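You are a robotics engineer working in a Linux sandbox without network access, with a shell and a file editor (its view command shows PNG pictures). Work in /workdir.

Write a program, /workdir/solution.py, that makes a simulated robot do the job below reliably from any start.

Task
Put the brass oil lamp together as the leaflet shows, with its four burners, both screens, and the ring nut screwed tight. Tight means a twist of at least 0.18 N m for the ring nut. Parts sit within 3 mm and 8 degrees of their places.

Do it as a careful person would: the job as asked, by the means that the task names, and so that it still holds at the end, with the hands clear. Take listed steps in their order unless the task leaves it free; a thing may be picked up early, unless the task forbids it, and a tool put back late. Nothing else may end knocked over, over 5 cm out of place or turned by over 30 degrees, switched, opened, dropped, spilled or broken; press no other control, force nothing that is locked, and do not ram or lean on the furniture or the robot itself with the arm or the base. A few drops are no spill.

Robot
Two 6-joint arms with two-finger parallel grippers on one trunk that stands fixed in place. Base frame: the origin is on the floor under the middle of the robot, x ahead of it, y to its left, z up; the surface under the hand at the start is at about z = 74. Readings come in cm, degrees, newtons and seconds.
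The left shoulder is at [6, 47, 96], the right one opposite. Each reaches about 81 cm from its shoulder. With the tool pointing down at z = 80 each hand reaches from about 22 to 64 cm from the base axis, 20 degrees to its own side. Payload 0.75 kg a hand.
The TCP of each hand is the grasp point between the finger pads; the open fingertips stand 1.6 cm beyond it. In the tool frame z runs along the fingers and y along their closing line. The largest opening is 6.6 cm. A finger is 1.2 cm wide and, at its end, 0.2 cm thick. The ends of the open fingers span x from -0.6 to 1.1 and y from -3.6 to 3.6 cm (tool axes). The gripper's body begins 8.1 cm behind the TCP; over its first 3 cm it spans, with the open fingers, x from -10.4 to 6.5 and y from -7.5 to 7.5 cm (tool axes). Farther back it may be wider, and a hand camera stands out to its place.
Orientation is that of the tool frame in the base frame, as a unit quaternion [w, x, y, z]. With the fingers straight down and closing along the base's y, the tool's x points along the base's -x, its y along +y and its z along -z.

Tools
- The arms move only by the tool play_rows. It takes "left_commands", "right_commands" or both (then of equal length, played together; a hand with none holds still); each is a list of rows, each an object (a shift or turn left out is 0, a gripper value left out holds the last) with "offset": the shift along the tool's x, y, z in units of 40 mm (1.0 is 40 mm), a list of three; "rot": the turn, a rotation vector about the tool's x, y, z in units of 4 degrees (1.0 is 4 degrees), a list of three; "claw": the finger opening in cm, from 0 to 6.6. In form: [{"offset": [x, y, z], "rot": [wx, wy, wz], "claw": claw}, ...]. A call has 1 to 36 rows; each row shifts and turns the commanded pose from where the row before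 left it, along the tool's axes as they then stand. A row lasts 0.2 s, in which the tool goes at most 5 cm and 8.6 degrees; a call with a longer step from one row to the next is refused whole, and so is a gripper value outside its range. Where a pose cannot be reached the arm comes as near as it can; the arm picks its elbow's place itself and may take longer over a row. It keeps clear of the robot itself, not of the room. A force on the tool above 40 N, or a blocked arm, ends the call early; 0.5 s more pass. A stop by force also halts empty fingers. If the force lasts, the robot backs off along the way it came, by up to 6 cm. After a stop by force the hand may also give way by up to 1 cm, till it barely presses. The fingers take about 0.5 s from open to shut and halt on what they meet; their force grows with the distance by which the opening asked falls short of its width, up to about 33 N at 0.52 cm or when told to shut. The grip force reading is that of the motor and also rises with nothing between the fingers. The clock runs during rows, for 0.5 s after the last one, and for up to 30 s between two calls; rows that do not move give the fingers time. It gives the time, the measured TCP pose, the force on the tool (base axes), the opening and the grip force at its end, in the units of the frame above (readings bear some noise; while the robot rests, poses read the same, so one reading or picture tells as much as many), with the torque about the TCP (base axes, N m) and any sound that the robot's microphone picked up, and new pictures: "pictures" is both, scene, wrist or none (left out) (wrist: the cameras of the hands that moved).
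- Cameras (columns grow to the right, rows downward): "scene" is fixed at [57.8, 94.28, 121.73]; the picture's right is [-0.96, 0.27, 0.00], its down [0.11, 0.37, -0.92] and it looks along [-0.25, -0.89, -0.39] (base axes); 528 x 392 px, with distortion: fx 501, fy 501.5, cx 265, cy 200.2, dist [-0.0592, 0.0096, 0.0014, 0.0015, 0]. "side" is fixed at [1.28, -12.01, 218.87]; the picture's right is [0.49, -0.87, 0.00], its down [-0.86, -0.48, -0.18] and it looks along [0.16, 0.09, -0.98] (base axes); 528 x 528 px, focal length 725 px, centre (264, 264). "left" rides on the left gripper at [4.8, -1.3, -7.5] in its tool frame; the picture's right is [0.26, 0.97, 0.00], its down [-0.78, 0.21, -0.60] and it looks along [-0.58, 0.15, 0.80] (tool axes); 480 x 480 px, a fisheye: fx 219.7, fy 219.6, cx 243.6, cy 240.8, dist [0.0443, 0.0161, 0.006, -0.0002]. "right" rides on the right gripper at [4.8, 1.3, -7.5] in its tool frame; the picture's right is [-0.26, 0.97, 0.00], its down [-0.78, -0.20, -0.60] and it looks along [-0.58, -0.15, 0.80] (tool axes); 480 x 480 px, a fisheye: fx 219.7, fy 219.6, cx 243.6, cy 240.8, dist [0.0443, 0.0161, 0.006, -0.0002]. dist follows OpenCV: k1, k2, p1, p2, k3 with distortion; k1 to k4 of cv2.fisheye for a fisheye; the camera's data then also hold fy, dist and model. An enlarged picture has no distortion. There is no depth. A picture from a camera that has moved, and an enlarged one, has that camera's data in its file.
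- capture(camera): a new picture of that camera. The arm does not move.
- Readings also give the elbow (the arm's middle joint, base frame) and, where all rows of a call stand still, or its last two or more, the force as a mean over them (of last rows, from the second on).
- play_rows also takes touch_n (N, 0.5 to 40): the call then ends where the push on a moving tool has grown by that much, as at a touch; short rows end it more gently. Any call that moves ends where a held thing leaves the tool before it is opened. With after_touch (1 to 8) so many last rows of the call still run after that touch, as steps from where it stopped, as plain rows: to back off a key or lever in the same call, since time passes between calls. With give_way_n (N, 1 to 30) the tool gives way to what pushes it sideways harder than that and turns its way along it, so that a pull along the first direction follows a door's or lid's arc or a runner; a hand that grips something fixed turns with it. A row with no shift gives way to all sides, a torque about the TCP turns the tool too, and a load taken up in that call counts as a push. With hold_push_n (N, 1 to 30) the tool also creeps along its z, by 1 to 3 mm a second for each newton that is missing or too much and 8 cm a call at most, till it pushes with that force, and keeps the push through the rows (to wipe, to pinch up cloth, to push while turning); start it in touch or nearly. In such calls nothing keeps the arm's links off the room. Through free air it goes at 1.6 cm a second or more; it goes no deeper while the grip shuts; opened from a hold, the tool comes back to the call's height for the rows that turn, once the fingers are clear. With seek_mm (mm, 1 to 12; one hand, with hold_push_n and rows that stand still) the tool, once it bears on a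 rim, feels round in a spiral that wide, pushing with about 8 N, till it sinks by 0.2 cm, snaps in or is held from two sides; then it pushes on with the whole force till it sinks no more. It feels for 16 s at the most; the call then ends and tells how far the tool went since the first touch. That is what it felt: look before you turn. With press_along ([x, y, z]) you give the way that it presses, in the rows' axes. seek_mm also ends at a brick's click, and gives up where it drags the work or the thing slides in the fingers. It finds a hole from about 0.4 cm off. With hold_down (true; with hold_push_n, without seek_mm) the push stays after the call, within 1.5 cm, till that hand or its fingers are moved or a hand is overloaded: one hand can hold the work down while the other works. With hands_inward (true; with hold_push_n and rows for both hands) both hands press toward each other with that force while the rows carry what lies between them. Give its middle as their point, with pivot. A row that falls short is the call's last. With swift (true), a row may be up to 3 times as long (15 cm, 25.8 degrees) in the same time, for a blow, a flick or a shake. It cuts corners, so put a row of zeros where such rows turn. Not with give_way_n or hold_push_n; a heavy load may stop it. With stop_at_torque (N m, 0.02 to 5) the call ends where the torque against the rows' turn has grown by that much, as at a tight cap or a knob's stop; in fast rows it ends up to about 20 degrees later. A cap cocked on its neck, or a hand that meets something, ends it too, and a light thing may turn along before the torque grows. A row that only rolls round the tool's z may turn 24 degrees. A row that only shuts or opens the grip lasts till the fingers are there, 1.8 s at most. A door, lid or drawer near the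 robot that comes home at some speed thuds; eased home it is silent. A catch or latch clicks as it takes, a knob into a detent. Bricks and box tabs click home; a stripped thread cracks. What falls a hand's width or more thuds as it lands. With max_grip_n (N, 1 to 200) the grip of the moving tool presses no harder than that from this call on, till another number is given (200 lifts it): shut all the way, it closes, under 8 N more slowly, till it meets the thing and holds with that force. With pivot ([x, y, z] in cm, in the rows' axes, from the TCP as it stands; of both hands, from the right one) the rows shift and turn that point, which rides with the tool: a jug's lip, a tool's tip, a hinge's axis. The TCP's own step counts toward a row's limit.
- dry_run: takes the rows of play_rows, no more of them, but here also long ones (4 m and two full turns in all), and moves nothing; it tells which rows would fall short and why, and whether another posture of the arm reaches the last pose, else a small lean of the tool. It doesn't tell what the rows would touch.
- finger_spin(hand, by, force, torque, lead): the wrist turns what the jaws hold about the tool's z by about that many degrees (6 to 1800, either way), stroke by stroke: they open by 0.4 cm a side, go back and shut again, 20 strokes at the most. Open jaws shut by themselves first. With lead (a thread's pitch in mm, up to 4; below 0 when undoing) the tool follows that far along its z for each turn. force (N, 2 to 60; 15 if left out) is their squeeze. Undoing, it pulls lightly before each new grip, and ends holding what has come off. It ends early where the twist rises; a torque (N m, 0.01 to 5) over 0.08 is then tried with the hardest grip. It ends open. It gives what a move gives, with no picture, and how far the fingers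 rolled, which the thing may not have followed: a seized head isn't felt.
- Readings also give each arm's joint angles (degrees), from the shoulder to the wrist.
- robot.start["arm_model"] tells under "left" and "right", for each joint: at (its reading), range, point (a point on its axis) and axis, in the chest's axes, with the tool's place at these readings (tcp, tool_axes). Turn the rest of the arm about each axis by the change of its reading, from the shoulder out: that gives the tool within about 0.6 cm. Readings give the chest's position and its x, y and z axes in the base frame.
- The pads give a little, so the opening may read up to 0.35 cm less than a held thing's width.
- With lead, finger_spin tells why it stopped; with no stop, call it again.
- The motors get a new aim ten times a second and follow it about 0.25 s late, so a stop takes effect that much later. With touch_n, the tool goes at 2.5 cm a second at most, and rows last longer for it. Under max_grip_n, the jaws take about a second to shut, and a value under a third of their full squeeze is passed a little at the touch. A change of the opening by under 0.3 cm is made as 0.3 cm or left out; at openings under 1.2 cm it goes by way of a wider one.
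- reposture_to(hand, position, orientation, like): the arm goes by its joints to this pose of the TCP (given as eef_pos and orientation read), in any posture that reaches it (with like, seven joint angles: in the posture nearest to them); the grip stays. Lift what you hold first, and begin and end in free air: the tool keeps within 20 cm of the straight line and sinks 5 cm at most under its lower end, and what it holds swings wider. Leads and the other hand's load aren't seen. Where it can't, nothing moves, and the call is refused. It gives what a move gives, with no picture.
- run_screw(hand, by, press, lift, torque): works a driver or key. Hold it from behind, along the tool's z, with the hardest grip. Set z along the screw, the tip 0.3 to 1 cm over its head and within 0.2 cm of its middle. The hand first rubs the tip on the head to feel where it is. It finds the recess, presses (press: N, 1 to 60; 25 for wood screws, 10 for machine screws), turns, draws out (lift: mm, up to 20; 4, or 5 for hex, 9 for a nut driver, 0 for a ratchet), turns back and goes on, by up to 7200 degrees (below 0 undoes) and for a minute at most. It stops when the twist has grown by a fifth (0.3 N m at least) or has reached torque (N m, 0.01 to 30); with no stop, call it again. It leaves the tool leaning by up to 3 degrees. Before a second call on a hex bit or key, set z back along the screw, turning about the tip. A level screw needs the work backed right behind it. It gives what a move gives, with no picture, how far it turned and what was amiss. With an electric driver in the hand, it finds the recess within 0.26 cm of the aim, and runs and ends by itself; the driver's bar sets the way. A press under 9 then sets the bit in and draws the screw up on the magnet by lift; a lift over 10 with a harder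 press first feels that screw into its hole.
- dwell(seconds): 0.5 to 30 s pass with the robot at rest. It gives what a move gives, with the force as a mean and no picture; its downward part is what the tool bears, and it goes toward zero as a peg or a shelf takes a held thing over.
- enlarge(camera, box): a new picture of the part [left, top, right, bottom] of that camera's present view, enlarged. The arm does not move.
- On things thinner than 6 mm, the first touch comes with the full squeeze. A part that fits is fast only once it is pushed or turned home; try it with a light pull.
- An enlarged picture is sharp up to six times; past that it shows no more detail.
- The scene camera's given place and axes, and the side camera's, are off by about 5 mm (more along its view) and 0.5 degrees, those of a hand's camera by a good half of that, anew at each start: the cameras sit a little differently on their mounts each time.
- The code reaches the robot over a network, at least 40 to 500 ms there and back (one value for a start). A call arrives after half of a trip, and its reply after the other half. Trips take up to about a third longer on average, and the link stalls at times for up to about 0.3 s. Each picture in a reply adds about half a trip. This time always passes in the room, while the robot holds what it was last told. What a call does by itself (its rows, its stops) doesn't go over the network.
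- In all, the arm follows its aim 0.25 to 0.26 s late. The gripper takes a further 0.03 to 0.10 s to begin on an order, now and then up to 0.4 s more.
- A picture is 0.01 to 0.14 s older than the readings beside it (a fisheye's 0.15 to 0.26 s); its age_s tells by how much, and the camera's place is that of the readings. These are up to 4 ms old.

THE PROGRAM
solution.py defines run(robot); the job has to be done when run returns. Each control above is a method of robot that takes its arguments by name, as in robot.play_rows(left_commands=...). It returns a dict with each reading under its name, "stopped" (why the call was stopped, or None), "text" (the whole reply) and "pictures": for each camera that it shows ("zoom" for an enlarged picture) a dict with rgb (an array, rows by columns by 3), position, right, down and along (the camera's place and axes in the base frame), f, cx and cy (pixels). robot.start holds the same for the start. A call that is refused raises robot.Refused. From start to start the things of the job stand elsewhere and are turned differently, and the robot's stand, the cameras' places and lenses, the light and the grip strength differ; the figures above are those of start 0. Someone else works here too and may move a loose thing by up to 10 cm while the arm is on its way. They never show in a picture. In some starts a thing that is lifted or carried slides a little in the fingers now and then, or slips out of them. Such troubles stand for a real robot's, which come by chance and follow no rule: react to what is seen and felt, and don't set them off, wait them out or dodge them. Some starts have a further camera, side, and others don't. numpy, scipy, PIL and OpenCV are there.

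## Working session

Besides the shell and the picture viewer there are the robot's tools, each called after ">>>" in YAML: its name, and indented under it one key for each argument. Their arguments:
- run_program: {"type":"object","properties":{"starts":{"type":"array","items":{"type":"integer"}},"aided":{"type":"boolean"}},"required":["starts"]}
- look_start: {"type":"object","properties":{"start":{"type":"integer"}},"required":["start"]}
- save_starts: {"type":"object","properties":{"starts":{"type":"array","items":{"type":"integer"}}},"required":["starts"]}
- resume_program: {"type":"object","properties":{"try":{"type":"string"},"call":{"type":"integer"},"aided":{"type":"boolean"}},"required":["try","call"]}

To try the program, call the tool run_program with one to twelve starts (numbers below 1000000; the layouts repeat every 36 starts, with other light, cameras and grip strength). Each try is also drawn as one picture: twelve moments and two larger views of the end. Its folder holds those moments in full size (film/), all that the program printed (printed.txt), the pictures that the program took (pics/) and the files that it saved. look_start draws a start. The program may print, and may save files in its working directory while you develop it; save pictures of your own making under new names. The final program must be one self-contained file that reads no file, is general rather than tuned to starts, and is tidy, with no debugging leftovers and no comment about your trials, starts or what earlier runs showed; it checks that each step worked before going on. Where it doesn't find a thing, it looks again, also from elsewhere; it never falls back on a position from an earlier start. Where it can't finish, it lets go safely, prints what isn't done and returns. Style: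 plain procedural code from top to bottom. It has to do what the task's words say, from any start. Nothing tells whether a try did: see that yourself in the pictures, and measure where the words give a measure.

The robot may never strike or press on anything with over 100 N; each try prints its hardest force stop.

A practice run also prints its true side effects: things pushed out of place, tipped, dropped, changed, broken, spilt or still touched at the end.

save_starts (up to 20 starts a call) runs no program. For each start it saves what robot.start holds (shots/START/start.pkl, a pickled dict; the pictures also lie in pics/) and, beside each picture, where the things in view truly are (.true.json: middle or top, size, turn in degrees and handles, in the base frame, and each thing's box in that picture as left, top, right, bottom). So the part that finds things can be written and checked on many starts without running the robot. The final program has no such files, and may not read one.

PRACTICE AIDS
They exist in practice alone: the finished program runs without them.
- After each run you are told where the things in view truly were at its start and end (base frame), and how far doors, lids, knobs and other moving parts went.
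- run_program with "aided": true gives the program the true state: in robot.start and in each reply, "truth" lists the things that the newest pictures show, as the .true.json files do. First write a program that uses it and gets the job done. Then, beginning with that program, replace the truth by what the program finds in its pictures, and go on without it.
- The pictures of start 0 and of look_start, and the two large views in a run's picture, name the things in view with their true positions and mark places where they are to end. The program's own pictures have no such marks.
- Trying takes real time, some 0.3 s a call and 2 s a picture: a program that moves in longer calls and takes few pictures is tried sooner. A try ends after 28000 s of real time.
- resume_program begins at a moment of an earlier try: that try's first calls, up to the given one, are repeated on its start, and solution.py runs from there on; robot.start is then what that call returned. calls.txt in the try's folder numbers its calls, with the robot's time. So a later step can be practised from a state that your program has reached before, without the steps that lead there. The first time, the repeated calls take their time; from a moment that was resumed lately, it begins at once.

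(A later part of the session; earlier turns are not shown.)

```bash
cd /workdir/src; cat d_motion.py
```

```text
# ---------------------------------------------------------------- room to move in

STAND_FRONT, STAND_TOP = 16.0, 84.0   # the slab that carries the arms
WEIGHTS = {"stem": 2.1, "dish": 4.0, "font": 5.0, "lid": 1.0, "bracket": 1.0, "spacer": 0.8, "nut": 0.7}   # newtons
HEAVY = ("stem", "dish", "font")


def joints_for(hand, tool):
    """The readings at which the tool truly has this pose, or None if the arm can't take it."""
    q = solve_joints(hand, tool @ inverse(NODES[hand]["pose"]))
    if q is None:
        return None
    q = q - ARMS[hand]["offsets"]
    return q if (q > LOWEST).all() and (q < HIGHEST).all() else None


def tool_at(hand, q):
    return forward(hand, q + ARMS[hand]["offsets"]) @ NODES[hand]["pose"]


def strain(q):
    """How near a posture is to the ends of the joints' ranges, and how far the wrist is twisted."""
    margins = np.degrees(np.minimum(q - LOWEST, HIGHEST - q))
    near, very_near = (np.maximum(0, 1 - margins / wanted) ** 2 for wanted in ((20, 8, 25, 70, 20, 25), 4))
    return float((near + 6 * very_near).sum() + 0.1 * (q[3] ** 2 + q[5] ** 2))


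def trail(hand, q, sense, name):
    """How far the soft joints trail their commands, by weight and by friction against the sense they last moved in."""
    points, axes, tool = arm_frames(hand, q)
    at_elbow, at_hand, at_tool = (np.cross(point - points, axes)[:, 2] / 30
                                  for point in (points[2], points[4] + 7 * tool[:3, 2], tool[:3, 3]))
    own = at_hand + at_elbow * (0, 0.75, 0, 0, 0, 0)
    load = at_tool * WEIGHTS.get(name, 0)
    friction = np.abs(own) * (0, 0.37, 0, 0, 0, 0) + (0.1, 0.41, 0.38, 0.1, 0.2, 0.05)
    return np.radians(sense * friction - own * (0, 0.69, 0.4, 2, 0.8, 0) - load * (0, 0.065, 0.065, 0.3, 0.3, 0))


def overreach(hand, q, name):
    """By how much an arm reaches too far to lift a part with ease. At about 5 cm its shoulder is too weak."""
    return max(0.0, (np.degrees(abs(trail(hand, q, -1, name)[1])) - 3.65) / 0.063)


def hand_corners(width):
    return np.concatenate([s.reshape(-1, 3) for s in fingers(width, FINGER) + [block(*b) for b in HAND_BOXES]])


def arm_points(hand):
    arm = ARMS[hand]
    joints, _, tool = arm_frames(hand, arm["joints"] + arm["offsets"])
    bones = np.r_[np.linspace(joints[2], joints[4], 10), np.linspace(joints[4], apply(tool, (0, 0, -14)), 3)]
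    around = np.concatenate([bones + 6 * sign * axis for axis in np.eye(3) for sign in (-1, 1)])
    body = mesh(*fingers(arm["width"], FINGER), *[block(*box) for box in HAND_BOXES])["cloud"]
    return np.r_[around, apply(tool, body), apply(tool, hand_corners(arm["width"]))]


def obstacles(hand=None, without=()):
    """Points on all that stands on the table and, for a hand that is named, on the other arm."""
    clouds = [cloud_of(name)[::1 if SHAPES[kind(name)]["radius"] > 5 else 4] for name in things()
              if name not in without and (hand is None or NODES[name]["parent"] != hand)]
    return np.concatenate(clouds + [arm_points(OTHER[hand]) if hand else np.zeros((0, 3))])


def box_distance(points, low, high):
    return np.linalg.norm(np.maximum(np.maximum(low - points, points - high), 0), axis=-1)


def hand_distance(tool, width, points):
    """The least distance from points to a hand."""
    local = apply(inverse(tool), points)
    local = local[(np.abs(local - (-2, 0, -11)) < (13, 12, 17)).all(1)]
    if not len(local):
        return 4.0
    local[:, 1] = np.abs(local[:, 1])
    sections = np.array(FINGER[:-1])
    x0, x1, y0, y1 = (np.interp(local[:, 2], sections[:, 4], sections[:, k]) for k in range(4))
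    to_finger = box_distance(local, np.c_[x0, y0 + width / 2, 0 * x0 - 8.1], np.c_[x1, y1 + width / 2, 0 * x0 + 1.6])
    boxes = np.array(HAND_BOXES)[:, None]
    return float(min(4, to_finger.min(), box_distance(local, boxes[..., ::2], boxes[..., 1::2]).min()))


def clearance(hand, q, width, points, load=None):
    """The least distance of an arm, and of a load (shape, pose in the tool), from points, table and stand."""
    joints, _, tool = arm_frames(hand, q + ARMS[hand]["offsets"])
    corners = apply(tool, hand_corners(width))
    share = np.clip((points - joints[2]) @ (joints[4] - joints[2]) / FOREARM ** 2, 0, 1)[:, None]
    gaps = [hand_distance(tool, width, points), corners[:, 2].min() - TABLE + 0.8,
            np.linalg.norm(points - joints[2] - share * (joints[4] - joints[2]), axis=1).min() - 4]
    if load is not None:
        vertices = load[0]["vertices"]
        gaps.append(box_distance(apply(inverse(tool @ load[1]), points), vertices.min(0), vertices.max(0)).min())
        corners = np.r_[corners, apply(tool @ load[1], vertices)]
        gaps.append(corners[:, 2].min() - TABLE + 0.8)
    return float(min(*gaps, np.maximum(corners[:, 0] - STAND_FRONT, corners[:, 2] - STAND_TOP).min() - 1))


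def load_of(hand):
    name = held(hand)
    return None if name is None else (SHAPES[kind(name)], NODES[name]["pose"])


def lifted(hand, q, height):
    """The posture with the wrist higher, and drawn in toward the shoulder where it must be."""
    tool = raised(forward(hand, q), height)
    wrist = tool[:3, 3] - tool[:3, 2] * WRIST_TO_TCP - SHOULDER[hand]
    limit = max(56.0, length(wrist - (0, 0, height)))
    for_weight = min(overreach(hand, q, held(hand)) - max(0, 4 - height), 10 * height)
    for_length = length(wrist[:2]) - np.sqrt(max(limit ** 2 - wrist[2] ** 2, 1))
    tool[:2, 3] -= unit(wrist[:2]) * max(0, for_weight, for_length)
    result = solve_joints(hand, tool)
    if result[4] < LOWEST[4] or np.abs(result - q)[3:].max() > 1.0:
        result[3:] = q[3:]
    return np.clip(result, np.minimum(LOWEST, q), np.maximum(HIGHEST, q))


def route(hand, goal):
    """Postures that lead to the goal over all that is in the way, as low as will do, or None."""
    start, width, load, points = ARMS[hand]["joints"], ARMS[hand]["width"], load_of(hand), obstacles(hand)
    ends = [min(2.5, clearance(hand, q, width, points, load)) for q in (start, goal)]
    best, best_gap = None, -np.inf
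    for level in (0, 84, 88, 92, 97, 102, 107, 112, 118):
        up, down = ([lifted(hand, q, h) for h in np.linspace(0, max(0, level - forward(hand, q)[2, 3]), 6)]
                    for q in (start, goal))
        across = list(np.linspace(up[-1], down[-1], 3 + int(np.abs(up[-1] - down[-1]).max() / 0.06)))
        path = up + across[1:-1] + down[::-1]
        spots = np.array([forward(hand, q)[:3, 3] for q in path])
        gap = min(clearance(hand, q, width, points, load)
                  - min(2.5, *(0.8 * end - 0.1 + 0.2 * length(spot - at) for end, at in zip(ends, spots[[0, -1]])))
                  for q, spot in zip(path, spots))
        if gap > best_gap:
            best, best_gap = path, gap
        if gap >= 0:
            break
    return best if best_gap > -1.5 else None


# ---------------------------------------------------------------- moving

def send(robot, hand, aims, claw=None, **options):
    """Command a list of tool poses, one a row."""
    arm, rows, reply = ARMS[hand], [], None
    for aim in aims:
        start, way = arm["command"], difference(aim, arm["command"])
        parts = int(max(length(way[:3]) / 4.8, np.degrees(length(way[3:])) / 8.2)) + 1
        for part in range(1, parts + 1):
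            target = nudged(start, way * part / parts)
            change = difference(inverse(arm["command"]) @ target, np.eye(4))
            rows.append({"offset": (change[:3] / 4).tolist(), "rot": (np.degrees(change[3:]) / 4).tolist(),
                         **({} if claw is None else {"claw": float(claw)})})
            arm["command"] = target
    for first in range(0, len(rows), 36):
        reply = note(robot.play_rows(**{hand + "_commands": rows[first:first + 36]}, **options))
        if reply["stopped"]:
            arm.update(command=read_tool(reply, hand), sense=np.zeros(6), adrift=True)
            break
    return reply


def follow(robot, hand, path, speed, claw=None, free=True, **options):
    """Go through postures at a speed in cm a second, leading each joint. In free air, learn from what is missed."""
    arm = ARMS[hand]
    path = np.array([arm["joints"], *path])
    ways = np.array([difference(forward(hand, b), forward(hand, a)) for a, b in zip(path, path[1:])])
    turns = np.maximum(np.linalg.norm(ways[:, 3:], axis=1), np.abs(np.diff(path, axis=0)).max(1) * 0.7)
    marks = np.r_[0, np.cumsum(np.maximum(np.linalg.norm(ways[:, :3], axis=1) * 5 / speed, turns / 0.11) + 1e-9)]
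    count = int(marks[-1] + min(2, marks[-1]) + 1)
    pace = np.cumsum(np.minimum(3, np.minimum(np.arange(1, count + 1), np.arange(count, 0, -1))))
    arm["lag"] *= np.exp(-np.abs(path[-1] - path[0]).max())
    aims, before = [], path[0]
    for q in np.array([np.interp(pace / pace[-1] * marks[-1], marks, column) for column in path.T]).T:
        arm["sense"] = np.clip(arm["sense"] + (q - before) / 0.001, -1, 1)
        learned = arm["lag"].mean(0) + arm["sense"] * (arm["lag"][1] - arm["lag"][0]) / 2
        aims.append(forward(hand, q + trail(hand, q, arm["sense"], held(hand)) + learned))
        before = q
    reply = send(robot, hand, aims + aims[-1:], claw, **options)
    if free and not reply["stopped"]:
        missed = 0.5 * np.clip(path[-1] - arm["joints"], -0.02, 0.02)
        arm["lag"] = np.clip(arm["lag"] + missed * (0.75 + 0.25 * np.outer((-1, 1), arm["sense"])), -0.02, 0.02)
    return reply


def must(reply):
    if reply["stopped"]:
        raise Trouble("the arm was stopped: %s" % reply["stopped"])
    return reply


def reach(hand, tool):
    q = joints_for(hand, tool)
    if q is None:
        raise Trouble("a pose is beyond the %s arm" % hand)
    return q


def travel(robot, hand, q, claw=None):
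    path = route(hand, q)
    if path is None:
        raise Trouble("there is no free way for the %s arm" % hand)
    must(follow(robot, hand, path, 11 if held(hand) else 16, claw))


def slide(robot, hand, tool, speed=5, claw=None, **options):
    """Move the tool along a straight line."""
    start = pose_of(hand)
    way = difference(tool, start)
    count = int(length(way[:3]) + length(way[3:]) * 10) + 1
    path = [joints_for(hand, nudged(start, way * k / count)) for k in range(1, count)]
    return follow(robot, hand, [q for q in path if q is not None] + [reach(hand, tool)], speed, claw, **options)


def jaws(robot, hand, width, **options):
    return send(robot, hand, [ARMS[hand]["command"]], width, **options)


def take_command(robot, hand):
    """Rows only ever say 'so much farther', so at the outset and after a stop, tell the arm where it is to be."""
    arm = ARMS[hand]
    tool = forward(hand, arm["joints"] + trail(hand, arm["joints"], 0, held(hand)))
    x, y, z, w = Rotation.from_matrix(tool[:3, :3]).as_quat()
    note(robot.reposture_to(hand=hand, position=tool[:3, 3].tolist(), orientation=[w, x, y, z], like=arm["angles"]))
    arm.update(command=tool, sense=np.zeros(6), lag=np.zeros((2, 6)), adrift=False)


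def station(hand, x, y, z, azimuth, tilt):
    """The posture for a pose given as for the left hand, mirrored for the right."""
    side = 1 if hand == "left" else -1
    return reach(hand, frame((x, side * y, z), pointing(side * azimuth, tilt)))


def park(robot, hand):
    home = station(hand, 30, 42, 106, 0, 10)
    if np.abs(home - ARMS[hand]["joints"]).max() > 0.1:
        travel(robot, hand, home, None if held(hand) else OPEN)
```

```bash
cd /workdir/src; cat g_handle.py
```

```text
# ---------------------------------------------------------------- taking and putting

def lose(name):
    on_table(name, pose_of(name), 3)
    LOST.add(name)


def find_again(robot, hand, name):
    """Look for a part that is not where it was: from here, and then from elsewhere."""
    lose(name)
    scan(robot, hand)
    search(robot)


def still_there(robot, hand, name):
    """Look at a loose part, and for it if it has been moved. True if it is about where it was."""
    expected = pose_of(name)
    on_table(name, expected, 0.7)
    if not look(robot, hand, name, 3.2):
        find_again(robot, hand, name)
        return False
    return length(difference(pose_of(name), expected) * (1, 1, 1, 5, 5, 5)) < 1.5


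def take_over(hand, name, grip):
    """Believe a part to ride with the hand that has shut on it, which has drawn it to the middle between the pads."""
    part, tool, spot = pose_of(name), pose_of(hand), apply(inverse(grip), PAD)
    turn = 0
    if name == "nut" and not upright(part) and girth(name, grip) > 1:   # fingers far askew push it round by its body
        askew = (heading(tool[:3, 1]) - heading(part[:3, 0]) + 90) % 180 - 90
        turn = askew - np.clip(askew, -25, 25)
    part = frame(apply(part, spot), rot_z(np.radians(turn)) @ part[:3, :3]) @ frame(-spot)
    part[:3, 3] -= tool[:3, 1] * apply(inverse(tool) @ part, spot)[1]
    put(name, hand, part, spread(0.15, 0.04, 0.15, 0.8, 3, 3 if kind(name) in SYMMETRY else 0.8)
        + abs(turn) * spread(0, 0.02, 0, 0.2, 0, 0.3))


def grasp(robot, name, goals):
    """Shut a hand on a part with a grip that suits one of the goals. Gives the hand, or None if the part has moved."""
    def aim(distance):
        tool = pose_of(name) @ inverse(grip)
        return tool @ frame((0, 0, -distance)) if name == "foot" else raised(tool, distance)

    _, hand, grip = plan(name, goals)
    if hand is None:
        raise Trouble("no hand can take the " + name)
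    TRIED.append((hand, aim(0)))
    park(robot, OTHER[hand])
    travel(robot, hand, reach(hand, aim(7)), opening(name, pose_of(name), grip))
    if not still_there(robot, hand, name):
        return None
    must(slide(robot, hand, aim(4.5)))
    for distance in (2.5, 1.0):
        must(slide(robot, hand, aim(distance)))
        expected = aim(0)
        if look(robot, hand, name, leeway=(3,)) is False or length(difference(aim(0), expected)[:3]) > 0.7:
            raise Trouble("the %s is not between the fingers" % name)
    must(slide(robot, hand, aim(0.4)))
    for _ in range(4):
        must(slide(robot, hand, aim(0.05)))
        if (np.abs(apply(inverse(aim(0)) @ pose_of(hand), PAD) - PAD) < (0.22, 0.45, 0.22)).all():
            break
    jaws(robot, hand, 0)
    if not gripping(hand, girth(name, grip)):
        raise Trouble("the grip on the %s is amiss" % name)
    take_over(hand, name, grip)
    return hand


def gripping(hand, width=None):
    """Whether there is something between the shut fingers, and of that width if one is given."""
    return ARMS[hand]["width"] > 0.06 and (width is None or abs(ARMS[hand]["width"] + 0.1 - width) < 0.4)


def lift(robot, hand, name):
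    """Raise a held part off what it stands on, or off the rod."""
    place = apply(inverse(pose_of("foot")), pose_of(name)[:3, 3])
    height = ROD_TOP + 1.5 - place[2] if length(place[:2]) < 1 else 4
    path = [lifted(hand, ARMS[hand]["joints"], h) for h in np.linspace(0, max(height, 0.5), 12)]
    must(follow(robot, hand, path, 4))


def check_grip(robot, hand, name):
    """Measure how a part sits in the fingers. If that can't be made out, the width has to show that it is there."""
    loosen(name, SLIDE)
    if gripping(hand) and (look(robot, hand, name, leeway=(1.5,)) or look(robot, hand, name, leeway=(5, 10))):
        return
    if not gripping(hand, girth(name, NODES[name]["pose"])):
        raise Trouble("the %s has slipped" % name)
    loosen(name, 5 * SLIDE)


def viewpoints(hand, point, sweep, elsewhere):
    """Postures from which the free hand's camera sees a point from the side, the best first."""
    worker, mount = OTHER[hand], NODES["camera " + hand]["pose"]
    sight, present = (heading(point - pose_of("camera " + eye)[:3, 3]) for eye in (worker, hand))
    body = mesh(*fingers(ARMS[worker]["width"], FINGER), *[block(*box) for box in HAND_BOXES])
    points = np.concatenate([obstacles(hand)] + [apply(tool, body["cloud"]) for tool in sweep])
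    hiding = [(SHAPES[kind(name)], pose_of(name)) for name in things()] + [(body, sweep[0])]
    marks = point + np.array([(0, 0, z) for z in (0.1, 0.5, 1.0)])
    ranked, found = [], []
    for azimuth in YAWS:
        cost = 5 * np.cos(np.radians(azimuth - sight)) ** 2 + 8 * elsewhere * np.cos(np.radians(azimuth - present)) ** 2
        for dip in (10, 25, 40):
            for distance in (19, 24, 30):
                axes, ray = pointing(azimuth, 65 - dip), pointing(azimuth, 90 - dip)[:, 2]
                q = joints_for(hand, frame(point - ray * distance - axes @ mount[:3, 3], axes))
                if q is not None:
                    ranked.append((cost + 2 * strain(q) + distance / 10 + ((dip - 22) / 30) ** 2
                                   + 0.3 * np.abs(q - ARMS[hand]["joints"]).max(), q))
    for cost, q in sorted(ranked, key=lambda entry: entry[0]) + [(np.inf, None)]:
        while found and found[0][0] <= cost:
            yield found.pop(0)[1]
        gap = 0 if q is None else clearance(hand, q, OPEN, points)
        if gap > 1:
            view = inverse(tool_at(hand, q) @ mount)
            hidden = np.any([covered(shape, view @ pose, apply(view, marks), 1.7) for shape, pose in hiding], 0).mean()
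            found = sorted(found + [(cost + 6 * hidden + (4 - min(4, gap)) ** 2, q)], key=lambda entry: entry[0])


def watch(robot, hand, point, sweep, elsewhere=False):
    """Bring the free hand's camera to see a point, clear of the poses that the working hand will take."""
    for q, _ in zip(viewpoints(hand, point, sweep, elsewhere), range(15)):
        path = route(hand, q)
        if path is not None:
            must(follow(robot, hand, path, 16, OPEN))
            return


def top_part():
    return max(filter(on_lamp, SEATS), key=SEATS.get, default="foot")


def check_lamp(robot, hand):
    """See that the lamp still stands where it stood."""
    expected = pose_of("foot")[:3, 3]
    marks = dict.fromkeys([name for name in ("font", top_part()) if on_lamp(name)] + ["foot"])
    for leeway in ((), (3, 10)):
        if any(any([look(robot, eye, name, leeway=leeway) for name in marks]) for eye in (hand, OTHER[hand])):
            break
    else:
        if not on_lamp("stem"):
            find_again(robot, hand, "foot")
    if length(pose_of("foot")[:3, 3] - expected) > 2:
        DONE.discard("foot")
        raise Trouble("the lamp has been moved")


def compare(robot, hand, name, parent, point):
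    """With both cameras, measure round a point a held part and what it is to go onto. Gives the doubt that is left."""
    loosen(name, SLIDE)
    cloud = cloud_of(name)
    near = cloud[np.linalg.norm(cloud - apply(pose_of(name), (0, 0, 1)), axis=1) < 4]
    pictures = [close_picture(robot, eye, np.r_[points, [point, point - (0, 0, 2)]], 1.0)
                for eye, points in ((OTHER[hand], cloud if name == "dish" else near), (hand, near))]
    part_seen = [observe(picture, name, leeway=(2,)) for picture in pictures]
    if not any(part_seen):
        check_grip(robot, hand, name)
        return np.inf
    if parent == "foot" and on_lamp("stem"):
        for picture in pictures:
            observe(picture, top_part())
    if not any([observe(picture, parent, leeway=(1.5,)) for picture in pictures]):
        return np.inf
    return largest_doubt((sensitivity(name, point) - sensitivity(parent, point))[:2])


def holding(name, target, height):
    """The tool's pose at which the held part is a height above its goal."""
    return raised(goal_pose(target), height) @ inverse(NODES[name]["pose"])


def mouth_of(target):
    """The top of the rod, or the mouth of the hole, by which a goal is reached."""
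    return raised(goal_pose(target), target["rise"])[:3, 3]


def off_goal(name, target):
    return difference(pose_of(name), goal_pose(target))


def carry(robot, hand, name, goals):
    """Bring the held part over the easiest of its goals. Gives that goal."""
    for hover in (3, 1.5):
        target = best_goal(name, hand, NODES[name]["pose"], goals, {}, hover)[1]
        if target is not None:
            travel(robot, hand, reach(hand, holding(name, target, target["rise"] + hover)))
            return target
    raise Trouble("the %s can't be put down as it is held" % name)


def line_up(robot, hand, name, target):
    """Come down in steps till the part hangs just over its rod or hole. Errors are mended on the way down only."""
    parent, rise, limit = target["parent"], target["rise"], 0.05 if kind(name) == "screen" else 0.1
    if parent != "foot":
        loosen(parent, spread(0, 0, 0, 0, 0, 2))
    clear = False
    for attempt in range(7):
        if not clear:
            if attempt:
                must(slide(robot, hand, holding(name, target, rise + 1.5)))
                compare(robot, hand, name, parent, mouth_of(target))
            watch(robot, OTHER[hand], mouth_of(target), [holding(name, target, rise * k) for k in (1, 0.5, 0)], attempt > 0)
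            check_lamp(robot, OTHER[hand])
            compare(robot, hand, name, parent, mouth_of(target))
        for height in (1.4, 0.75, 0.35):
            must(slide(robot, hand, holding(name, target, rise + height)))
            clear = compare(robot, hand, name, parent, mouth_of(target)) < 0.11 + 0.01 * attempt
        off = off_goal(name, target)
        if clear and length(off[:2]) < limit + 0.01 * attempt and length(off[3:5]) < 0.04:
            return
    raise Trouble("the %s can't be lined up" % name)


def lower(robot, hand, name, target):
    """Lower a part that is lined up, looking on the way. False if it sticks; one that slips out goes on by itself."""
    rise = target["rise"]
    first = max(0.0, rise - 1.5)
    for height in [rise - 0.6, *np.linspace(first, 0, int(first / 5) + 1 + (first > 0))]:
        reply = slide(robot, hand, holding(name, target, height), 3, free=False)
        if not gripping(hand):
            return True
        must(reply)
        compare(robot, hand, name, target["parent"], pose_of(name)[:3, 3])
        off = off_goal(name, target)
        if length(off[:2]) > 0.5 or off[2] > height + (0.9 if height else 0.45) or np.degrees(length(off[3:5])) > 7:
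            return False
    return True


def set_down(robot, hand, name, target):
    for height in (2, 0.8, 0):
        must(slide(robot, hand, holding(name, target, height), 3, free=height > 0))
    let_go(robot, hand, name, target)
    look(robot, hand, name)


def insert(robot, hand, name, target):
    for _ in range(5):
        try:
            line_up(robot, hand, name, target)
        except Trouble:
            if gripping(hand):
                raise
            let_go(robot, hand, name, target)   # it has slipped out, and may have dropped into its place
            return confirm(robot, name, target, False)
        seated = lower(robot, hand, name, target)
        loosen("foot", spread(0.15, 0.15, 0, 0, 0, 0))   # the lamp may have been drawn aside a little
        if seated:
            let_go(robot, hand, name, target)
            return confirm(robot, name, target, kind(name) not in ("burner", "screen", "nut"))
        height = target["rise"] + 1.5 - off_goal(name, target)[2]
        must(slide(robot, hand, raised(pose_of(hand), height), 3, free=False))
    raise Trouble("the %s doesn't go into its place" % name)


def back_off(robot, hand):
    q = joints_for(hand, pose_of(hand) @ frame((0, 0, -4)))
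    follow(robot, hand, [lifted(hand, ARMS[hand]["joints"], 4) if q is None else q], 5)
    if ARMS[hand]["adrift"]:
        take_command(robot, hand)


def let_go(robot, hand, name, target):
    jaws(robot, hand, min(OPEN, girth(name, NODES[name]["pose"]) + 1))
    pose = goal_pose(target)
    pose = pose @ turned(heading((inverse(pose) @ pose_of(name))[:3, 0]))
    if target["parent"] is None:
        on_table(name, pose, 0.4)
    else:
        put(name, target["parent"], pose, spread(0.05, 0.05, 0.15, 1.5, 1.5, 3 if kind(name) in SYMMETRY else 0.1))
    back_off(robot, hand)


def seen_on_lamp(robot, name):
    """Look at a part on the lamp from where the hands are, and then from elsewhere."""
    if any([look(robot, eye, name, leeway=(2,)) for eye in HANDS if showing(eye, name) > 0.3]):
        return True
    loosen(name, spread(0.1, 0.1, 0.3, 4, 4, 0))
    for eye in HANDS:
        park(robot, OTHER[eye])
        watch(robot, eye, apply(pose_of(name), SHAPES[kind(name)]["middle"]), [pose_of(OTHER[eye])])
        if look(robot, eye, name, leeway=(2,)):
            return True
    return False


def confirm(robot, name, target, threaded):
    """See that a part sits in its place, else it counts as loose again. One threaded on the rod can't have left it."""
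    if not seen_on_lamp(robot, name):
        if not threaded:
            lose(name)
            raise Trouble("the %s is not in its place" % name)
        return
    off = off_goal(name, target)
    if length(off[:3]) > 0.3 or np.degrees(length(off[3:6 if name == "bracket" else 5])) > 5.5:
        on_table(name, pose_of(name), 0.2)
        raise Trouble("the %s doesn't sit right" % name)


def move(robot, name, goals):
    """Take a part and put it at one of the goals, unless it turns out to have been moved."""
    hand = grasp(robot, name, goals)
    if hand is not None:
        lift(robot, hand, name)
        check_grip(robot, hand, name)
        target = carry(robot, hand, name, goals)
        check_grip(robot, hand, name)
        (insert if target["parent"] else set_down)(robot, hand, name, target)
        if "askew" in target:
            on_table(name, pose_of(name), 0.2)


def slide_foot(robot, site):
    """The foot is more than a hand may lift, so it is drawn over the table by its rod."""
    target = goal(None, frame(site, pose_of("foot")[:3, :3]), 0)
    hand = grasp(robot, "foot", [target])
    if hand is not None:
        tool = frame(pose_of(hand)[:3, 3] + (site - pose_of("foot")[:3, 3]) * (1, 1, 0), pose_of(hand)[:3, :3])
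        must(slide(robot, hand, tool, 3, free=False))
        let_go(robot, hand, "foot", goal(None, frame((*pose_of("foot")[:2, 3], TABLE)), 0))
        still_there(robot, hand, "foot")


# ---------------------------------------------------------------- screwing the nut down

RING_TOP = 6.1   # the height on the nut at which the TCP is held to pinch the top of the ring by its faces
TIGHT = 0.38     # N m as read at the wrist, whose friction adds about 0.05


def roll(robot, hand, degrees, sink=0.0, pace=8.0, **options):
    """Turn the last joint alone, by a pace in degrees a row."""
    start, count = ARMS[hand]["command"], int(abs(degrees) / pace) + 1
    return send(robot, hand, [start @ frame((0, 0, sink * share), rot_z(np.radians(degrees * share)))
                              for share in np.arange(1, count + 1) / count], **options)


def on_ring(hand):
    """The pose in which a hand pinches the ring from straight above, its wrist with room to turn on."""
    nut = NODES["nut"]["pose"]
    for turn in (0, 180):
        tool = pose_of("foot") @ frame((0, 0, nut[2, 3] + RING_TOP), pointing(heading(nut[:3, 0]) + turn, 0))
        q = joints_for(hand, tool)
        if q is not None and -136 < np.degrees(q[5]) < 46:
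            return tool
    raise Trouble("the nut is beyond the %s arm" % hand)


def measure_nut(robot):
    loosen("foot", spread(0.08, 0.08, 0, 0, 0, 0))
    for eye in HANDS:
        observe(close_picture(robot, eye, cloud_of("nut"), 1.0), "nut")


def stroke(robot, hand):
    """Pinch the ring, turn it by about half a turn and let go. True if it has come tight."""
    jaws(robot, hand, 0)
    if not 0.35 < ARMS[hand]["width"] < 1.2:
        raise Trouble("the grip on the nut's ring is amiss")
    start, twist = np.degrees(ARMS[hand]["joints"][5]), 0.0
    if roll(robot, hand, 90 - start, 0.1, stop_at_torque=0.2)["stopped"]:
        for _ in range(12):
            twist = roll(robot, hand, 4, pace=2.1)[hand + "_torque"][2]
            if twist > TIGHT:
                break
    turn = np.degrees(ARMS[hand]["joints"][5]) - start
    jaws(robot, hand, 5.8)
    NODES["nut"]["pose"] = raised(NODES["nut"]["pose"], -PITCH * turn / 360) @ turned(-turn)
    loosen("nut", spread(0, 0, 0.04, 0, 0, 6))
    return twist > TIGHT


def screw(robot):
    hand = nearest_hand(pose_of("foot")[:3, 3])
    if not seen_on_lamp(robot, "nut"):
        lose("nut")
        raise Trouble("the nut is not on the rod")
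    park(robot, OTHER[hand])
    travel(robot, hand, reach(hand, raised(on_ring(hand), 3)), 5.8)
    watch(robot, OTHER[hand], apply(pose_of("nut"), (0, 0, 1)), [on_ring(hand) @ turned(a) for a in range(0, 360, 45)])
    for _ in range(22):
        measure_nut(robot)
        off = difference(pose_of(hand), on_ring(hand))
        if length(off[:2]) > 0.2 or abs(off[2]) > 0.5 or abs(off[5]) > 0.1:
            for height in (0.6, 0):
                must(slide(robot, hand, raised(on_ring(hand), height)))
        if stroke(robot, hand):
            break
        if ARMS[hand]["adrift"]:
            take_command(robot, hand)
        must(roll(robot, hand, -180, -0.04))
    else:
        raise Trouble("the nut doesn't come tight")
    measure_nut(robot)
    back_off(robot, hand)
    if NODES["nut"]["pose"][2, 3] > NUT_HOME + 0.3:
        raise Trouble("the nut jams above its seat")
```

```bash
cd /workdir/src; cat f_plan.py h_main.py
```

```text
# ---------------------------------------------------------------- choosing grips and places

PAD = np.array([0.39, 0, 1.1])        # the middle between the pads, in the tool frame
# For each part: the height on its axis at which it is gripped, its width there, and the tilt of the tool that suits it.
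GRIPS = {"foot": (6.5, 0.78, 55), "stem": (1.9, 3.58, 55), "dish": (1.7, 2.8, 50), "font": (4.0, 4.4, 35),
         "lid": (0.95, 4.8, 30), "bracket": (1.0, 2.4, 30), "spacer": (1.45, 2.78, 35), "burner": (2.0, 1.6, 30),
         "screen": (4.6, 0.4, 20), "nut": (3.9, 4.23, 20)}
# A part that has fallen over may also be taken lengthwise, the nut by its ring's wall: the height and width for that.
LENGTHWISE = {"stem": (2.25, 4.5), "spacer": (1.35, 2.7), "burner": (1.6, 3.2), "nut": (5.67, 0.69)}
SCREEN_WIDTH = 5.55
SEATS = {"stem": 2.55, "dish": 7.05, "font": 9.48, "lid": 13.66, "bracket": 15.46, "spacer": 16.96, "nut": 20.38}
NUT_HOME, PITCH = 19.66, 0.125   # the nut's seat is the start of the thread; it is screwed down to here
SOCKET, SLOT = frame((SOCKET_RADIUS, 0, 2.0)), frame((SLOT_RADIUS, 0, 0.3)) @ turned(90)
YAWS = range(0, 360, 15)
TRIED = []   # the hand and the tool's pose of each grip so far: if a part is still there, another grip is preferred


def nearest_hand(point):
    return min(HANDS, key=lambda hand: length(point - SHOULDER[hand]))


def girth(name, grip):
    """How wide a part is between the pads when it has this pose in the tool."""
    if abs(grip[1, 2]) > 0.9:
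        return LENGTHWISE[kind(name)][1]
    return SCREEN_WIDTH if kind(name) == "screen" and abs(grip[1, 0]) > 0.7 else GRIPS[kind(name)][1]


def opening(name, part, grip):
    return min(OPEN, girth(name, grip) + (2 if upright(part) or name == "nut" and girth(name, grip) > 1 else 1.3))


def grips(name, part):
    """Poses of the tool, its jaws level, that take a part at a pose, each with what speaks against it."""
    height, _, best = GRIPS[kind(name)]
    along, azimuths, askew, tilts = 0, (0, 180), [0], range(-45, 70, 5)
    if not upright(part):
        along, best = heading(part[:3, 2]), None
        askew = [0] + [90] * (kind(name) in LENGTHWISE) + [-50, -25, 25, 50] * (name == "nut")
    elif kind(name) in ("screen", "nut"):
        along = heading(part[:3, 1 if name == "nut" else 0])
    elif kind(name) == "bracket":
        along, askew = heading(part[:3, 0]), [-30, -15, 0, 15, 30]
    else:
        azimuths, tilts = YAWS, range(0, 70, 5)
    floor = bottom(kind(name), part) - 0.15
    for azimuth in azimuths:
        for turn in askew:
            spot = apply(part, (0, 0, LENGTHWISE[kind(name)][0] if turn == 90 else height))
            for tilt in tilts:
                axes = pointing(along + azimuth + turn, tilt)
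                tips = spot[2] - 0.5 * np.abs(axes[2]).sum()
                cost = min(8, (turn / 20) ** 2) + (0 if best is None else ((tilt - best) / 30) ** 2)
                yield cost, raised(frame(spot - axes @ PAD, axes), max(0, floor - tips))


def posture_cost(hand, tool, rise, name):
    """How strained the arm is with a part at a pose and some way above it."""
    postures = [joints_for(hand, raised(tool, height)) for height in (0, rise)]
    if postures[0] is None or postures[1] is None or np.abs(postures[0] - postures[1]).max() > 1.2:
        return np.inf
    return 2 * sum(strain(q) for q in postures) + ((overreach(hand, postures[0], name) / 2) ** 2 if name in HEAVY else 0)


def crowding(hand, tool, width, points):
    gaps = np.array([hand_distance(tool, width, points), clearance(hand, joints_for(hand, tool), width, points)])
    return np.inf if gaps.min() < 0.25 else float((np.maximum(0, 2.5 - gaps) ** 2).sum() / 2 + 20 * max(0, 0.7 - gaps.min()))


def around(name, part):
    """What a hand has to keep clear of when it holds a part at a pose: not what lies just under the part."""
    points, (height, width, _) = obstacles(without=[name]), GRIPS[kind(name)]
    own = SHAPES[kind(name)]["cloud"]
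    points = np.r_[points, apply(part, own[own[:, 2] > height + 4])]
    offsets = points - apply(part, (0, 0, height))
    under = (offsets[:, 2] < -0.6) | (points[:, 2] < bottom(kind(name), part) + 0.15)
    return points[~under | (np.hypot(offsets[:, 0], offsets[:, 1]) > (width / 2 + 2.5 if upright(part) else 6))]


def goal_pose(goal):
    return pose_of(goal["parent"]) @ goal["pose"]


def best_goal(name, hand, grip, goals, memory, hover=3):
    """The cost and the goal at which a part with this pose in the tool is put most easily."""
    ranked, best, ungrip = [], (np.inf, None), inverse(grip)
    for goal in goals:
        tool = goal_pose(goal) @ ungrip
        if abs(tool[2, 1]) > 0.9:   # one finger would lie under the part
            continue
        key = (hand, (np.round(tool * 50) + 0.0).tobytes())
        if key not in memory:
            memory[key] = [posture_cost(hand, tool, goal["rise"] + hover, name), None]
        ranked.append((goal["cost"] + memory[key][0], key, tool, goal))
    for cost, key, tool, goal in sorted(ranked, key=lambda entry: entry[0]):
        if cost >= best[0]:
            break
        if memory[key][1] is None:
            place = goal_pose(goal)[:3, 3].round(1).tobytes()
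            if place not in memory:
                memory[place] = around(name, goal_pose(goal))
            memory[key][1] = crowding(hand, tool, min(OPEN, girth(name, grip) + 0.8), memory[place])
        best = min(best, (cost + memory[key][1], goal), key=lambda entry: entry[0])
    return best


def plan(name, goals, part=None):
    """The cost, the hand and the part's pose in its tool with which a part gets to one of the goals most easily."""
    part = pose_of(name) if part is None else part
    points, memory, best = around(name, part), {}, (np.inf, None, None)
    ranked = [(cost + posture_cost(hand, tool, 7, name), hand, tool) for cost, tool in grips(name, part) for hand in HANDS]
    for cost, hand, tool in sorted(ranked, key=lambda entry: entry[0]):
        if cost + min(goal["cost"] for goal in goals) >= best[0]:
            break
        grip = inverse(tool) @ part
        cost += crowding(hand, tool, opening(name, part, grip), points)
        cost += sum(2.5 for other, pose in TRIED if other == hand and (np.abs(tool - pose) < (0.4, 0.4, 0.4, 1.6)).all())
        if cost < best[0]:
            best = min(best, (cost + best_goal(name, hand, grip, goals, memory)[0], hand, grip), key=lambda e: e[0])
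    return best


def goal(parent, pose, rise, cost=0.0):
    """A pose in the parent's frame that a part reaches by coming straight down from a rise above it."""
    return {"parent": parent, "pose": pose, "rise": rise, "cost": cost}


def on_rod(part, yaw, cost=0.0):
    return goal("foot", raised(turned(yaw), SEATS[part]), ROD_TOP - SEATS[part], cost)


def in_slot(hole, cost=0.0):
    return [goal("bracket", hole @ turned(yaw), 1.1, cost) for yaw in (0, 180)]


def free_holes(parent, first, count):
    taken = [NODES[name]["pose"][:3, 3] for name in things() if NODES[name]["parent"] == parent]
    holes = [turned(360 * k / count) @ first for k in range(count)]
    return [hole for hole in holes if all(length(hole[:3, 3] - place) > 2 for place in taken)]


def imagine_lamp(site, yaw, without=()):
    """For planning, let the lamp stand at a site, all but its screens on, the bracket at a yaw. Gives what undoes it."""
    foot = frame(site, pose_of("foot")[:3, :3])
    poses = {"foot": foot, **{part: foot @ on_rod(part, yaw + 45 * (part == "font"))["pose"] for part in SEATS}}
    poses.update({"burner %d" % (k + 1): poses["font"] @ turned(90 * k) @ SOCKET for k in range(4)})
    before = {name: NODES[name] for name in poses if name not in without}
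    NODES.update({name: {**node, "parent": None, "pose": poses[name]} for name, node in before.items()})
    return before


def screens_cost(site, yaw):
    """How hard it will be to set the screens with the lamp at a site and its bracket at a yaw."""
    before = imagine_lamp(site, yaw)
    slots = [in_slot(turned(end) @ SLOT) for end in (0, 180)]
    cost = sum(min(20, plan(name, goals)[0]) for goals in slots for name in ("screen 1", "screen 2")) / 2
    NODES.update(before)
    return cost


def bracket_cost(yaw):
    direct = plan("bracket", [on_rod("bracket", yaw + turn) for turn in (0, 180)])[0]
    return min(10, direct) / 2 + screens_cost(pose_of("foot")[:3, 3], yaw)


def seats(name):
    """The goals that a part has on the lamp."""
    part = kind(name)
    if part == "burner":
        return [goal("font", hole @ turned(yaw), 1.1) for hole in free_holes("font", SOCKET, 4) for yaw in YAWS]
    if part == "screen":
        holes, other = free_holes("bracket", SLOT, 2), "screen 2" if name == "screen 1" else "screen 1"
        costs = [min(30, plan(other, in_slot(hole))[0]) for hole in holes[::-1]] if len(holes) == 2 else [0]
        return [target for hole, cost in zip(holes, costs) for target in in_slot(hole, cost)]
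    if part == "font":
        costs = np.array([bracket_cost(yaw + 45) for yaw in range(0, 180, 15)]).reshape(2, 6).min(0)
        return [on_rod(part, yaw, costs[yaw % 90 // 15]) for yaw in YAWS]
    if part == "bracket":
        yaws = heading(NODES["font"]["pose"][:3, 0]) + np.array([45, 135])
        costs = [screens_cost(pose_of("foot")[:3, 3], yaw) for yaw in yaws]
        return [on_rod(part, yaw + turn, cost) for yaw, cost in zip(yaws, costs) for turn in (0, 180)]
    return [on_rod(part, yaw) for yaw in YAWS]


def table_places(radius):
    """A grid of places on which a radius is well on the table, and their distances from the two shoulders."""
    places = np.array([(x, y, TABLE) for x in np.arange(pose_of("table")[0, 3] + radius + 1.5, 58, 1.5)
                       for y in np.arange(-60, 61, 1.5)])
    return places, np.array([np.hypot(*(places - SHOULDER[hand])[:, :2].T) for hand in HANDS])


def from_track(points, start, ends):
    """For each straight track from a start to one of the ends, how far points lie beside it or ahead of it."""
    offsets, ways = (points - start)[:, :2], (ends - start)[:, :2]
    shares = offsets @ ways.T / ((ways ** 2).sum(1) + 1e-9)
    distances = np.linalg.norm(offsets[:, None] - np.clip(shares, 0, 1)[..., None] * ways, axis=2)
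    return np.where(shares > 0, distances, 99)


def spread_out(places, costs, spacing, count):
    """The numbers of the cheapest places that lie some way apart."""
    chosen, costs = [], costs.copy()
    while len(chosen) < count and costs.min() < 60:
        chosen.append(costs.argmin())
        costs[np.linalg.norm(places - places[chosen[-1]], axis=1) < spacing] = np.inf
    return chosen


def lamp_site():
    """Where to slide the foot so that both arms reach it, one from straight above, and the parts that are in the way."""
    foot = pose_of("foot")[:3, 3]
    places, reaches = table_places(6.2)
    places, reaches = np.r_[[foot], places], np.c_[[length((foot - SHOULDER[hand])[:2]) for hand in HANDS], reaches]
    costs = (np.maximum(0, [(reaches.min(0) - 49.5) / 1.0, (reaches.max(0) - 62) / 3, (31 - places[:, 0]) / 3]) ** 2).sum(0)
    costs[1:] += 3
    blocking = {}
    for name in set(things()) - {"foot"}:
        points = cloud_of(name)[::4]
        room = np.linalg.norm(points[:, None, :2] - places[:, :2], axis=2).min(0)
        late = kind(name) not in ("stem", "dish", "holder")   # taken when the dish already hangs over the table
        blocking[name] = (room < (9.5 if late else 6.5)) | (from_track(points, foot, places).min(0) < 7.2)
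        moving = {"holder": 99, "leaflet": 99, "screen": 99, "burner": 3, "nut": 3}.get(kind(name), 2)
        costs += np.where(blocking[name], moving, (np.maximum(0, (13 if late else 8) - room) / 2.5) ** 2)
    best = (np.inf, 0)
    for i in spread_out(places, costs, 2.5, 10):
        if costs[i] < best[0]:
            best = min(best, (costs[i] + min(screens_cost(places[i], yaw) for yaw in range(0, 180, 30)), i))
    site, blockers = places[best[1]], [name for name in blocking if blocking[name][best[1]]]
    for name in set(loose_things()) - {"foot", "stem", "dish", "screen 1", "screen 2", *blockers}:
        if length(pose_of(name)[:3, 3] - site) < 22:
            before = imagine_lamp(site, 0, [name, "bracket"])
            if plan(name, [goal(None, pose_of(name), 1)])[0] > 10:
                blockers.append(name)
            NODES.update(before)
    return site, sorted(blockers, key=lambda name: length(pose_of(name)[:3, 3] - foot))


def stopovers(name, site, onward=(), lying=False):
    """Goals on the table, clear of the lamp's way to its site, at which a part can be taken anew for onward goals."""
    part, foot, goals = kind(name), pose_of("foot")[:3, 3], []
    lying = part in LEANS and (lying or not upright(pose_of(name)))
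    radius = SHAPES[part]["radius"] if lying else np.linalg.norm(SHAPES[part]["vertices"][:, :2], axis=1).max()
    places, reaches = table_places(radius)
    points = obstacles(without=[name])
    room = np.array([np.hypot(*(points - place)[:, :2].T).min() for place in places]) - radius
    to_lamp = np.minimum(from_track(places, foot, np.array([site]))[:, 0] + 5, np.linalg.norm(places - site, axis=1))
    taker = HANDS.index(NODES[name]["parent"] or nearest_hand(pose_of(name)[:3, 3]))
    costs = (np.maximum(0, [(5 - room) / 2, (reaches.min(0) - 52) / 4, (36 - reaches.min(0)) / 3, (27 - places[:, 0]) / 3,
                            (reaches[taker] - 62) / 3, (radius + (9 if onward else 15) - to_lamp) / 1.5]) ** 2).sum(0)
    costs += reaches.max(0) / (12 if onward else 30) + 99 * (room < 1.2)
    for i in spread_out(places, costs, 6, 14):
        if part != "screen":
            further = plan(name, onward, resting(part, 0, 0, places[i]))[0] if onward else 0
            goals += [goal(None, resting(part, 0, yaw, places[i]), 1, costs[i] + min(further, 15 if lying else np.inf))
                      for yaw in range(0, 360, 20)]
        away = heading(places[i] - SHOULDER[nearest_hand(places[i])])
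        for turn in range(0, 360, 45) if lying else []:   # at worst it is only laid down, best across the arm's direction
            pose = resting(part, LEANS[part][1], away + turn, places[i])
            further = min(40, plan(name, onward, pose)[0]) + 10 if part == "screen" and onward else 20 + turn % 180 / 15
            goals.append(goal(None, pose, 1, costs[i] + further))
    return goals


def as_held(name, pose):
    """A pose on the table, at the place and yaw of another, in which a part leans as it does now."""
    axes = rot_z(np.radians(heading(pose[:3, 0]))) @ pose_of(name)[:3, :3]
    return frame((*pose[:2, 3], TABLE - bottom(kind(name), frame(axes=axes))), axes)


def next_goals(name):
    """A part's seats, and stopovers too where the direct way is awkward."""
    goals = seats(name)
    if kind(name) == "screen" and upright(pose_of(name)) or plan(name, goals)[0] < min(goal["cost"] for goal in goals) + 7:
        return goals
    if name == "bracket" and upright(pose_of(name)):   # its stopover is the rod, on which it sits askew for the time
        askew = [on_rod(name, yaw) for yaw in YAWS]
        return goals + [{**other, "cost": 6 + plan(name, goals, goal_pose(other))[0], "askew": True} for other in askew]
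    return goals + stopovers(name, pose_of("foot")[:3, 3], goals)


def in_the_way(name):
    """The nearest loose part that hems another in and can be moved aside, with the goals for it."""
    points = cloud_of(name)[::8, None]
    gaps = {other: np.linalg.norm(points - cloud_of(other)[::8], axis=2).min()
            for other in loose_things() if other not in (name, "foot")}
    for other in sorted(gaps, key=gaps.get):
        goals = stopovers(other, pose_of("foot")[:3, 3]) if gaps[other] < 6 else []
        if goals and plan(other, goals)[1] is not None:
            return other, goals
    raise Trouble("no hand can take the " + name)


# ---------------------------------------------------------------- the job

BURNERS, SCREENS = ["burner %d" % k for k in (1, 2, 3, 4)], ["screen 1", "screen 2"]
STEPS = ["survey", "foot", "stem", "dish", "font", *BURNERS, "lid", "bracket", "spacer", "nut", "tightening",
         *SCREENS, "inspection"]
DONE = set()   # the steps, other than putting a part on, that are done


def steps_left():
    return [name for name in STEPS if name not in DONE and not on_lamp(name)]


def set_foot(robot):
    """Bring the foot to where the lamp can be built, first moving aside what is in the way."""
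    site, blockers = lamp_site()
    if on_lamp("stem") or not blockers and length(site - pose_of("foot")[:3, 3]) < 1:
        DONE.add("foot")
    elif blockers:
        move(robot, blockers[0], stopovers(blockers[0], site))
    else:
        slide_foot(robot, site)


def inspect(robot):
    """See that nothing has fallen out since it was put in, and that the bracket lies between the spouts."""
    for name in ("font", "bracket"):
        loosen(name, spread(0, 0, 0, 0, 0, 1.5))
    for name in ["bracket", *SCREENS, *BURNERS]:
        if not seen_on_lamp(robot, name) and name != "bracket":
            lose(name)
            raise Trouble("the %s is no longer in its place" % name)
    if abs(heading((inverse(pose_of("font")) @ pose_of("bracket"))[:3, 0]) % 90 - 45) > 8:
        print("not done: the bracket has turned from its place between the spouts")


def work_on(robot, name):
    """Take the next move toward a step."""
    if any(map(held, HANDS)):
        for hand in filter(held, HANDS):
            free_hand(robot, hand)
    elif name in ("survey", "tightening", "inspection"):
        {"survey": survey, "tightening": screw, "inspection": inspect}[name](robot)
        DONE.add(name)
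    elif LOST:
        search(robot)
    elif name == "foot":
        set_foot(robot)
    else:
        alike = [other for other in steps_left() if kind(other) == kind(name)]
        if len(alike) > 1:
            name = min(alike, key=lambda other: plan(other, seats(other))[0])
        goals = next_goals(name)
        move(robot, *((name, goals) if plan(name, goals)[1] else in_the_way(name)))


def free_hand(robot, hand):
    """After trouble, set down what a hand still holds, open it and draw it back."""
    name = held(hand)
    if name not in (None, "foot") and gripping(hand):
        lift(robot, hand, name)
        take_command(robot, hand)
        park(robot, OTHER[hand])
        goals = stopovers(name, pose_of("foot")[:3, 3], lying=True)
        goals += [goal(None, as_held(name, other["pose"]), 1, other["cost"] + 50) for other in goals]
        return set_down(robot, hand, name, carry(robot, hand, name, goals))
    jaws(robot, hand, min(OPEN, max(ARMS[hand]["width"], 2) + 1))
    if name is not None:
        lose(name)
    back_off(robot, hand)


def recover(robot):
    for hand in sorted(HANDS, key=lambda hand: held(hand) is not None):
        for _ in range(3):
            try:
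                if held(hand) or not held(OTHER[hand]):
                    free_hand(robot, hand)
                break
            except (Trouble, robot.Refused) as trouble:
                print(trouble)


def work(robot):
    setbacks = []
    for _ in range(70):
        if not steps_left() or len(setbacks) > 16 or any(setbacks.count(one) > 4 for one in setbacks):
            break
        try:
            work_on(robot, steps_left()[0])
        except (Trouble, robot.Refused) as trouble:
            print(trouble)
            setbacks += [str(trouble)] * (3 if str(trouble).startswith("not found") else 1)
            recover(robot)
    for hand in HANDS:
        try:
            park(robot, hand)
        except (Trouble, robot.Refused) as trouble:
            print(trouble)
    print("not done: " + ", ".join(steps_left()) if steps_left() else "the lamp is put together")


def run(robot):
    for memory in (DONE, LOST, TRIED, VIEWS):
        memory.clear()
    begin(robot)
    work(robot)
```

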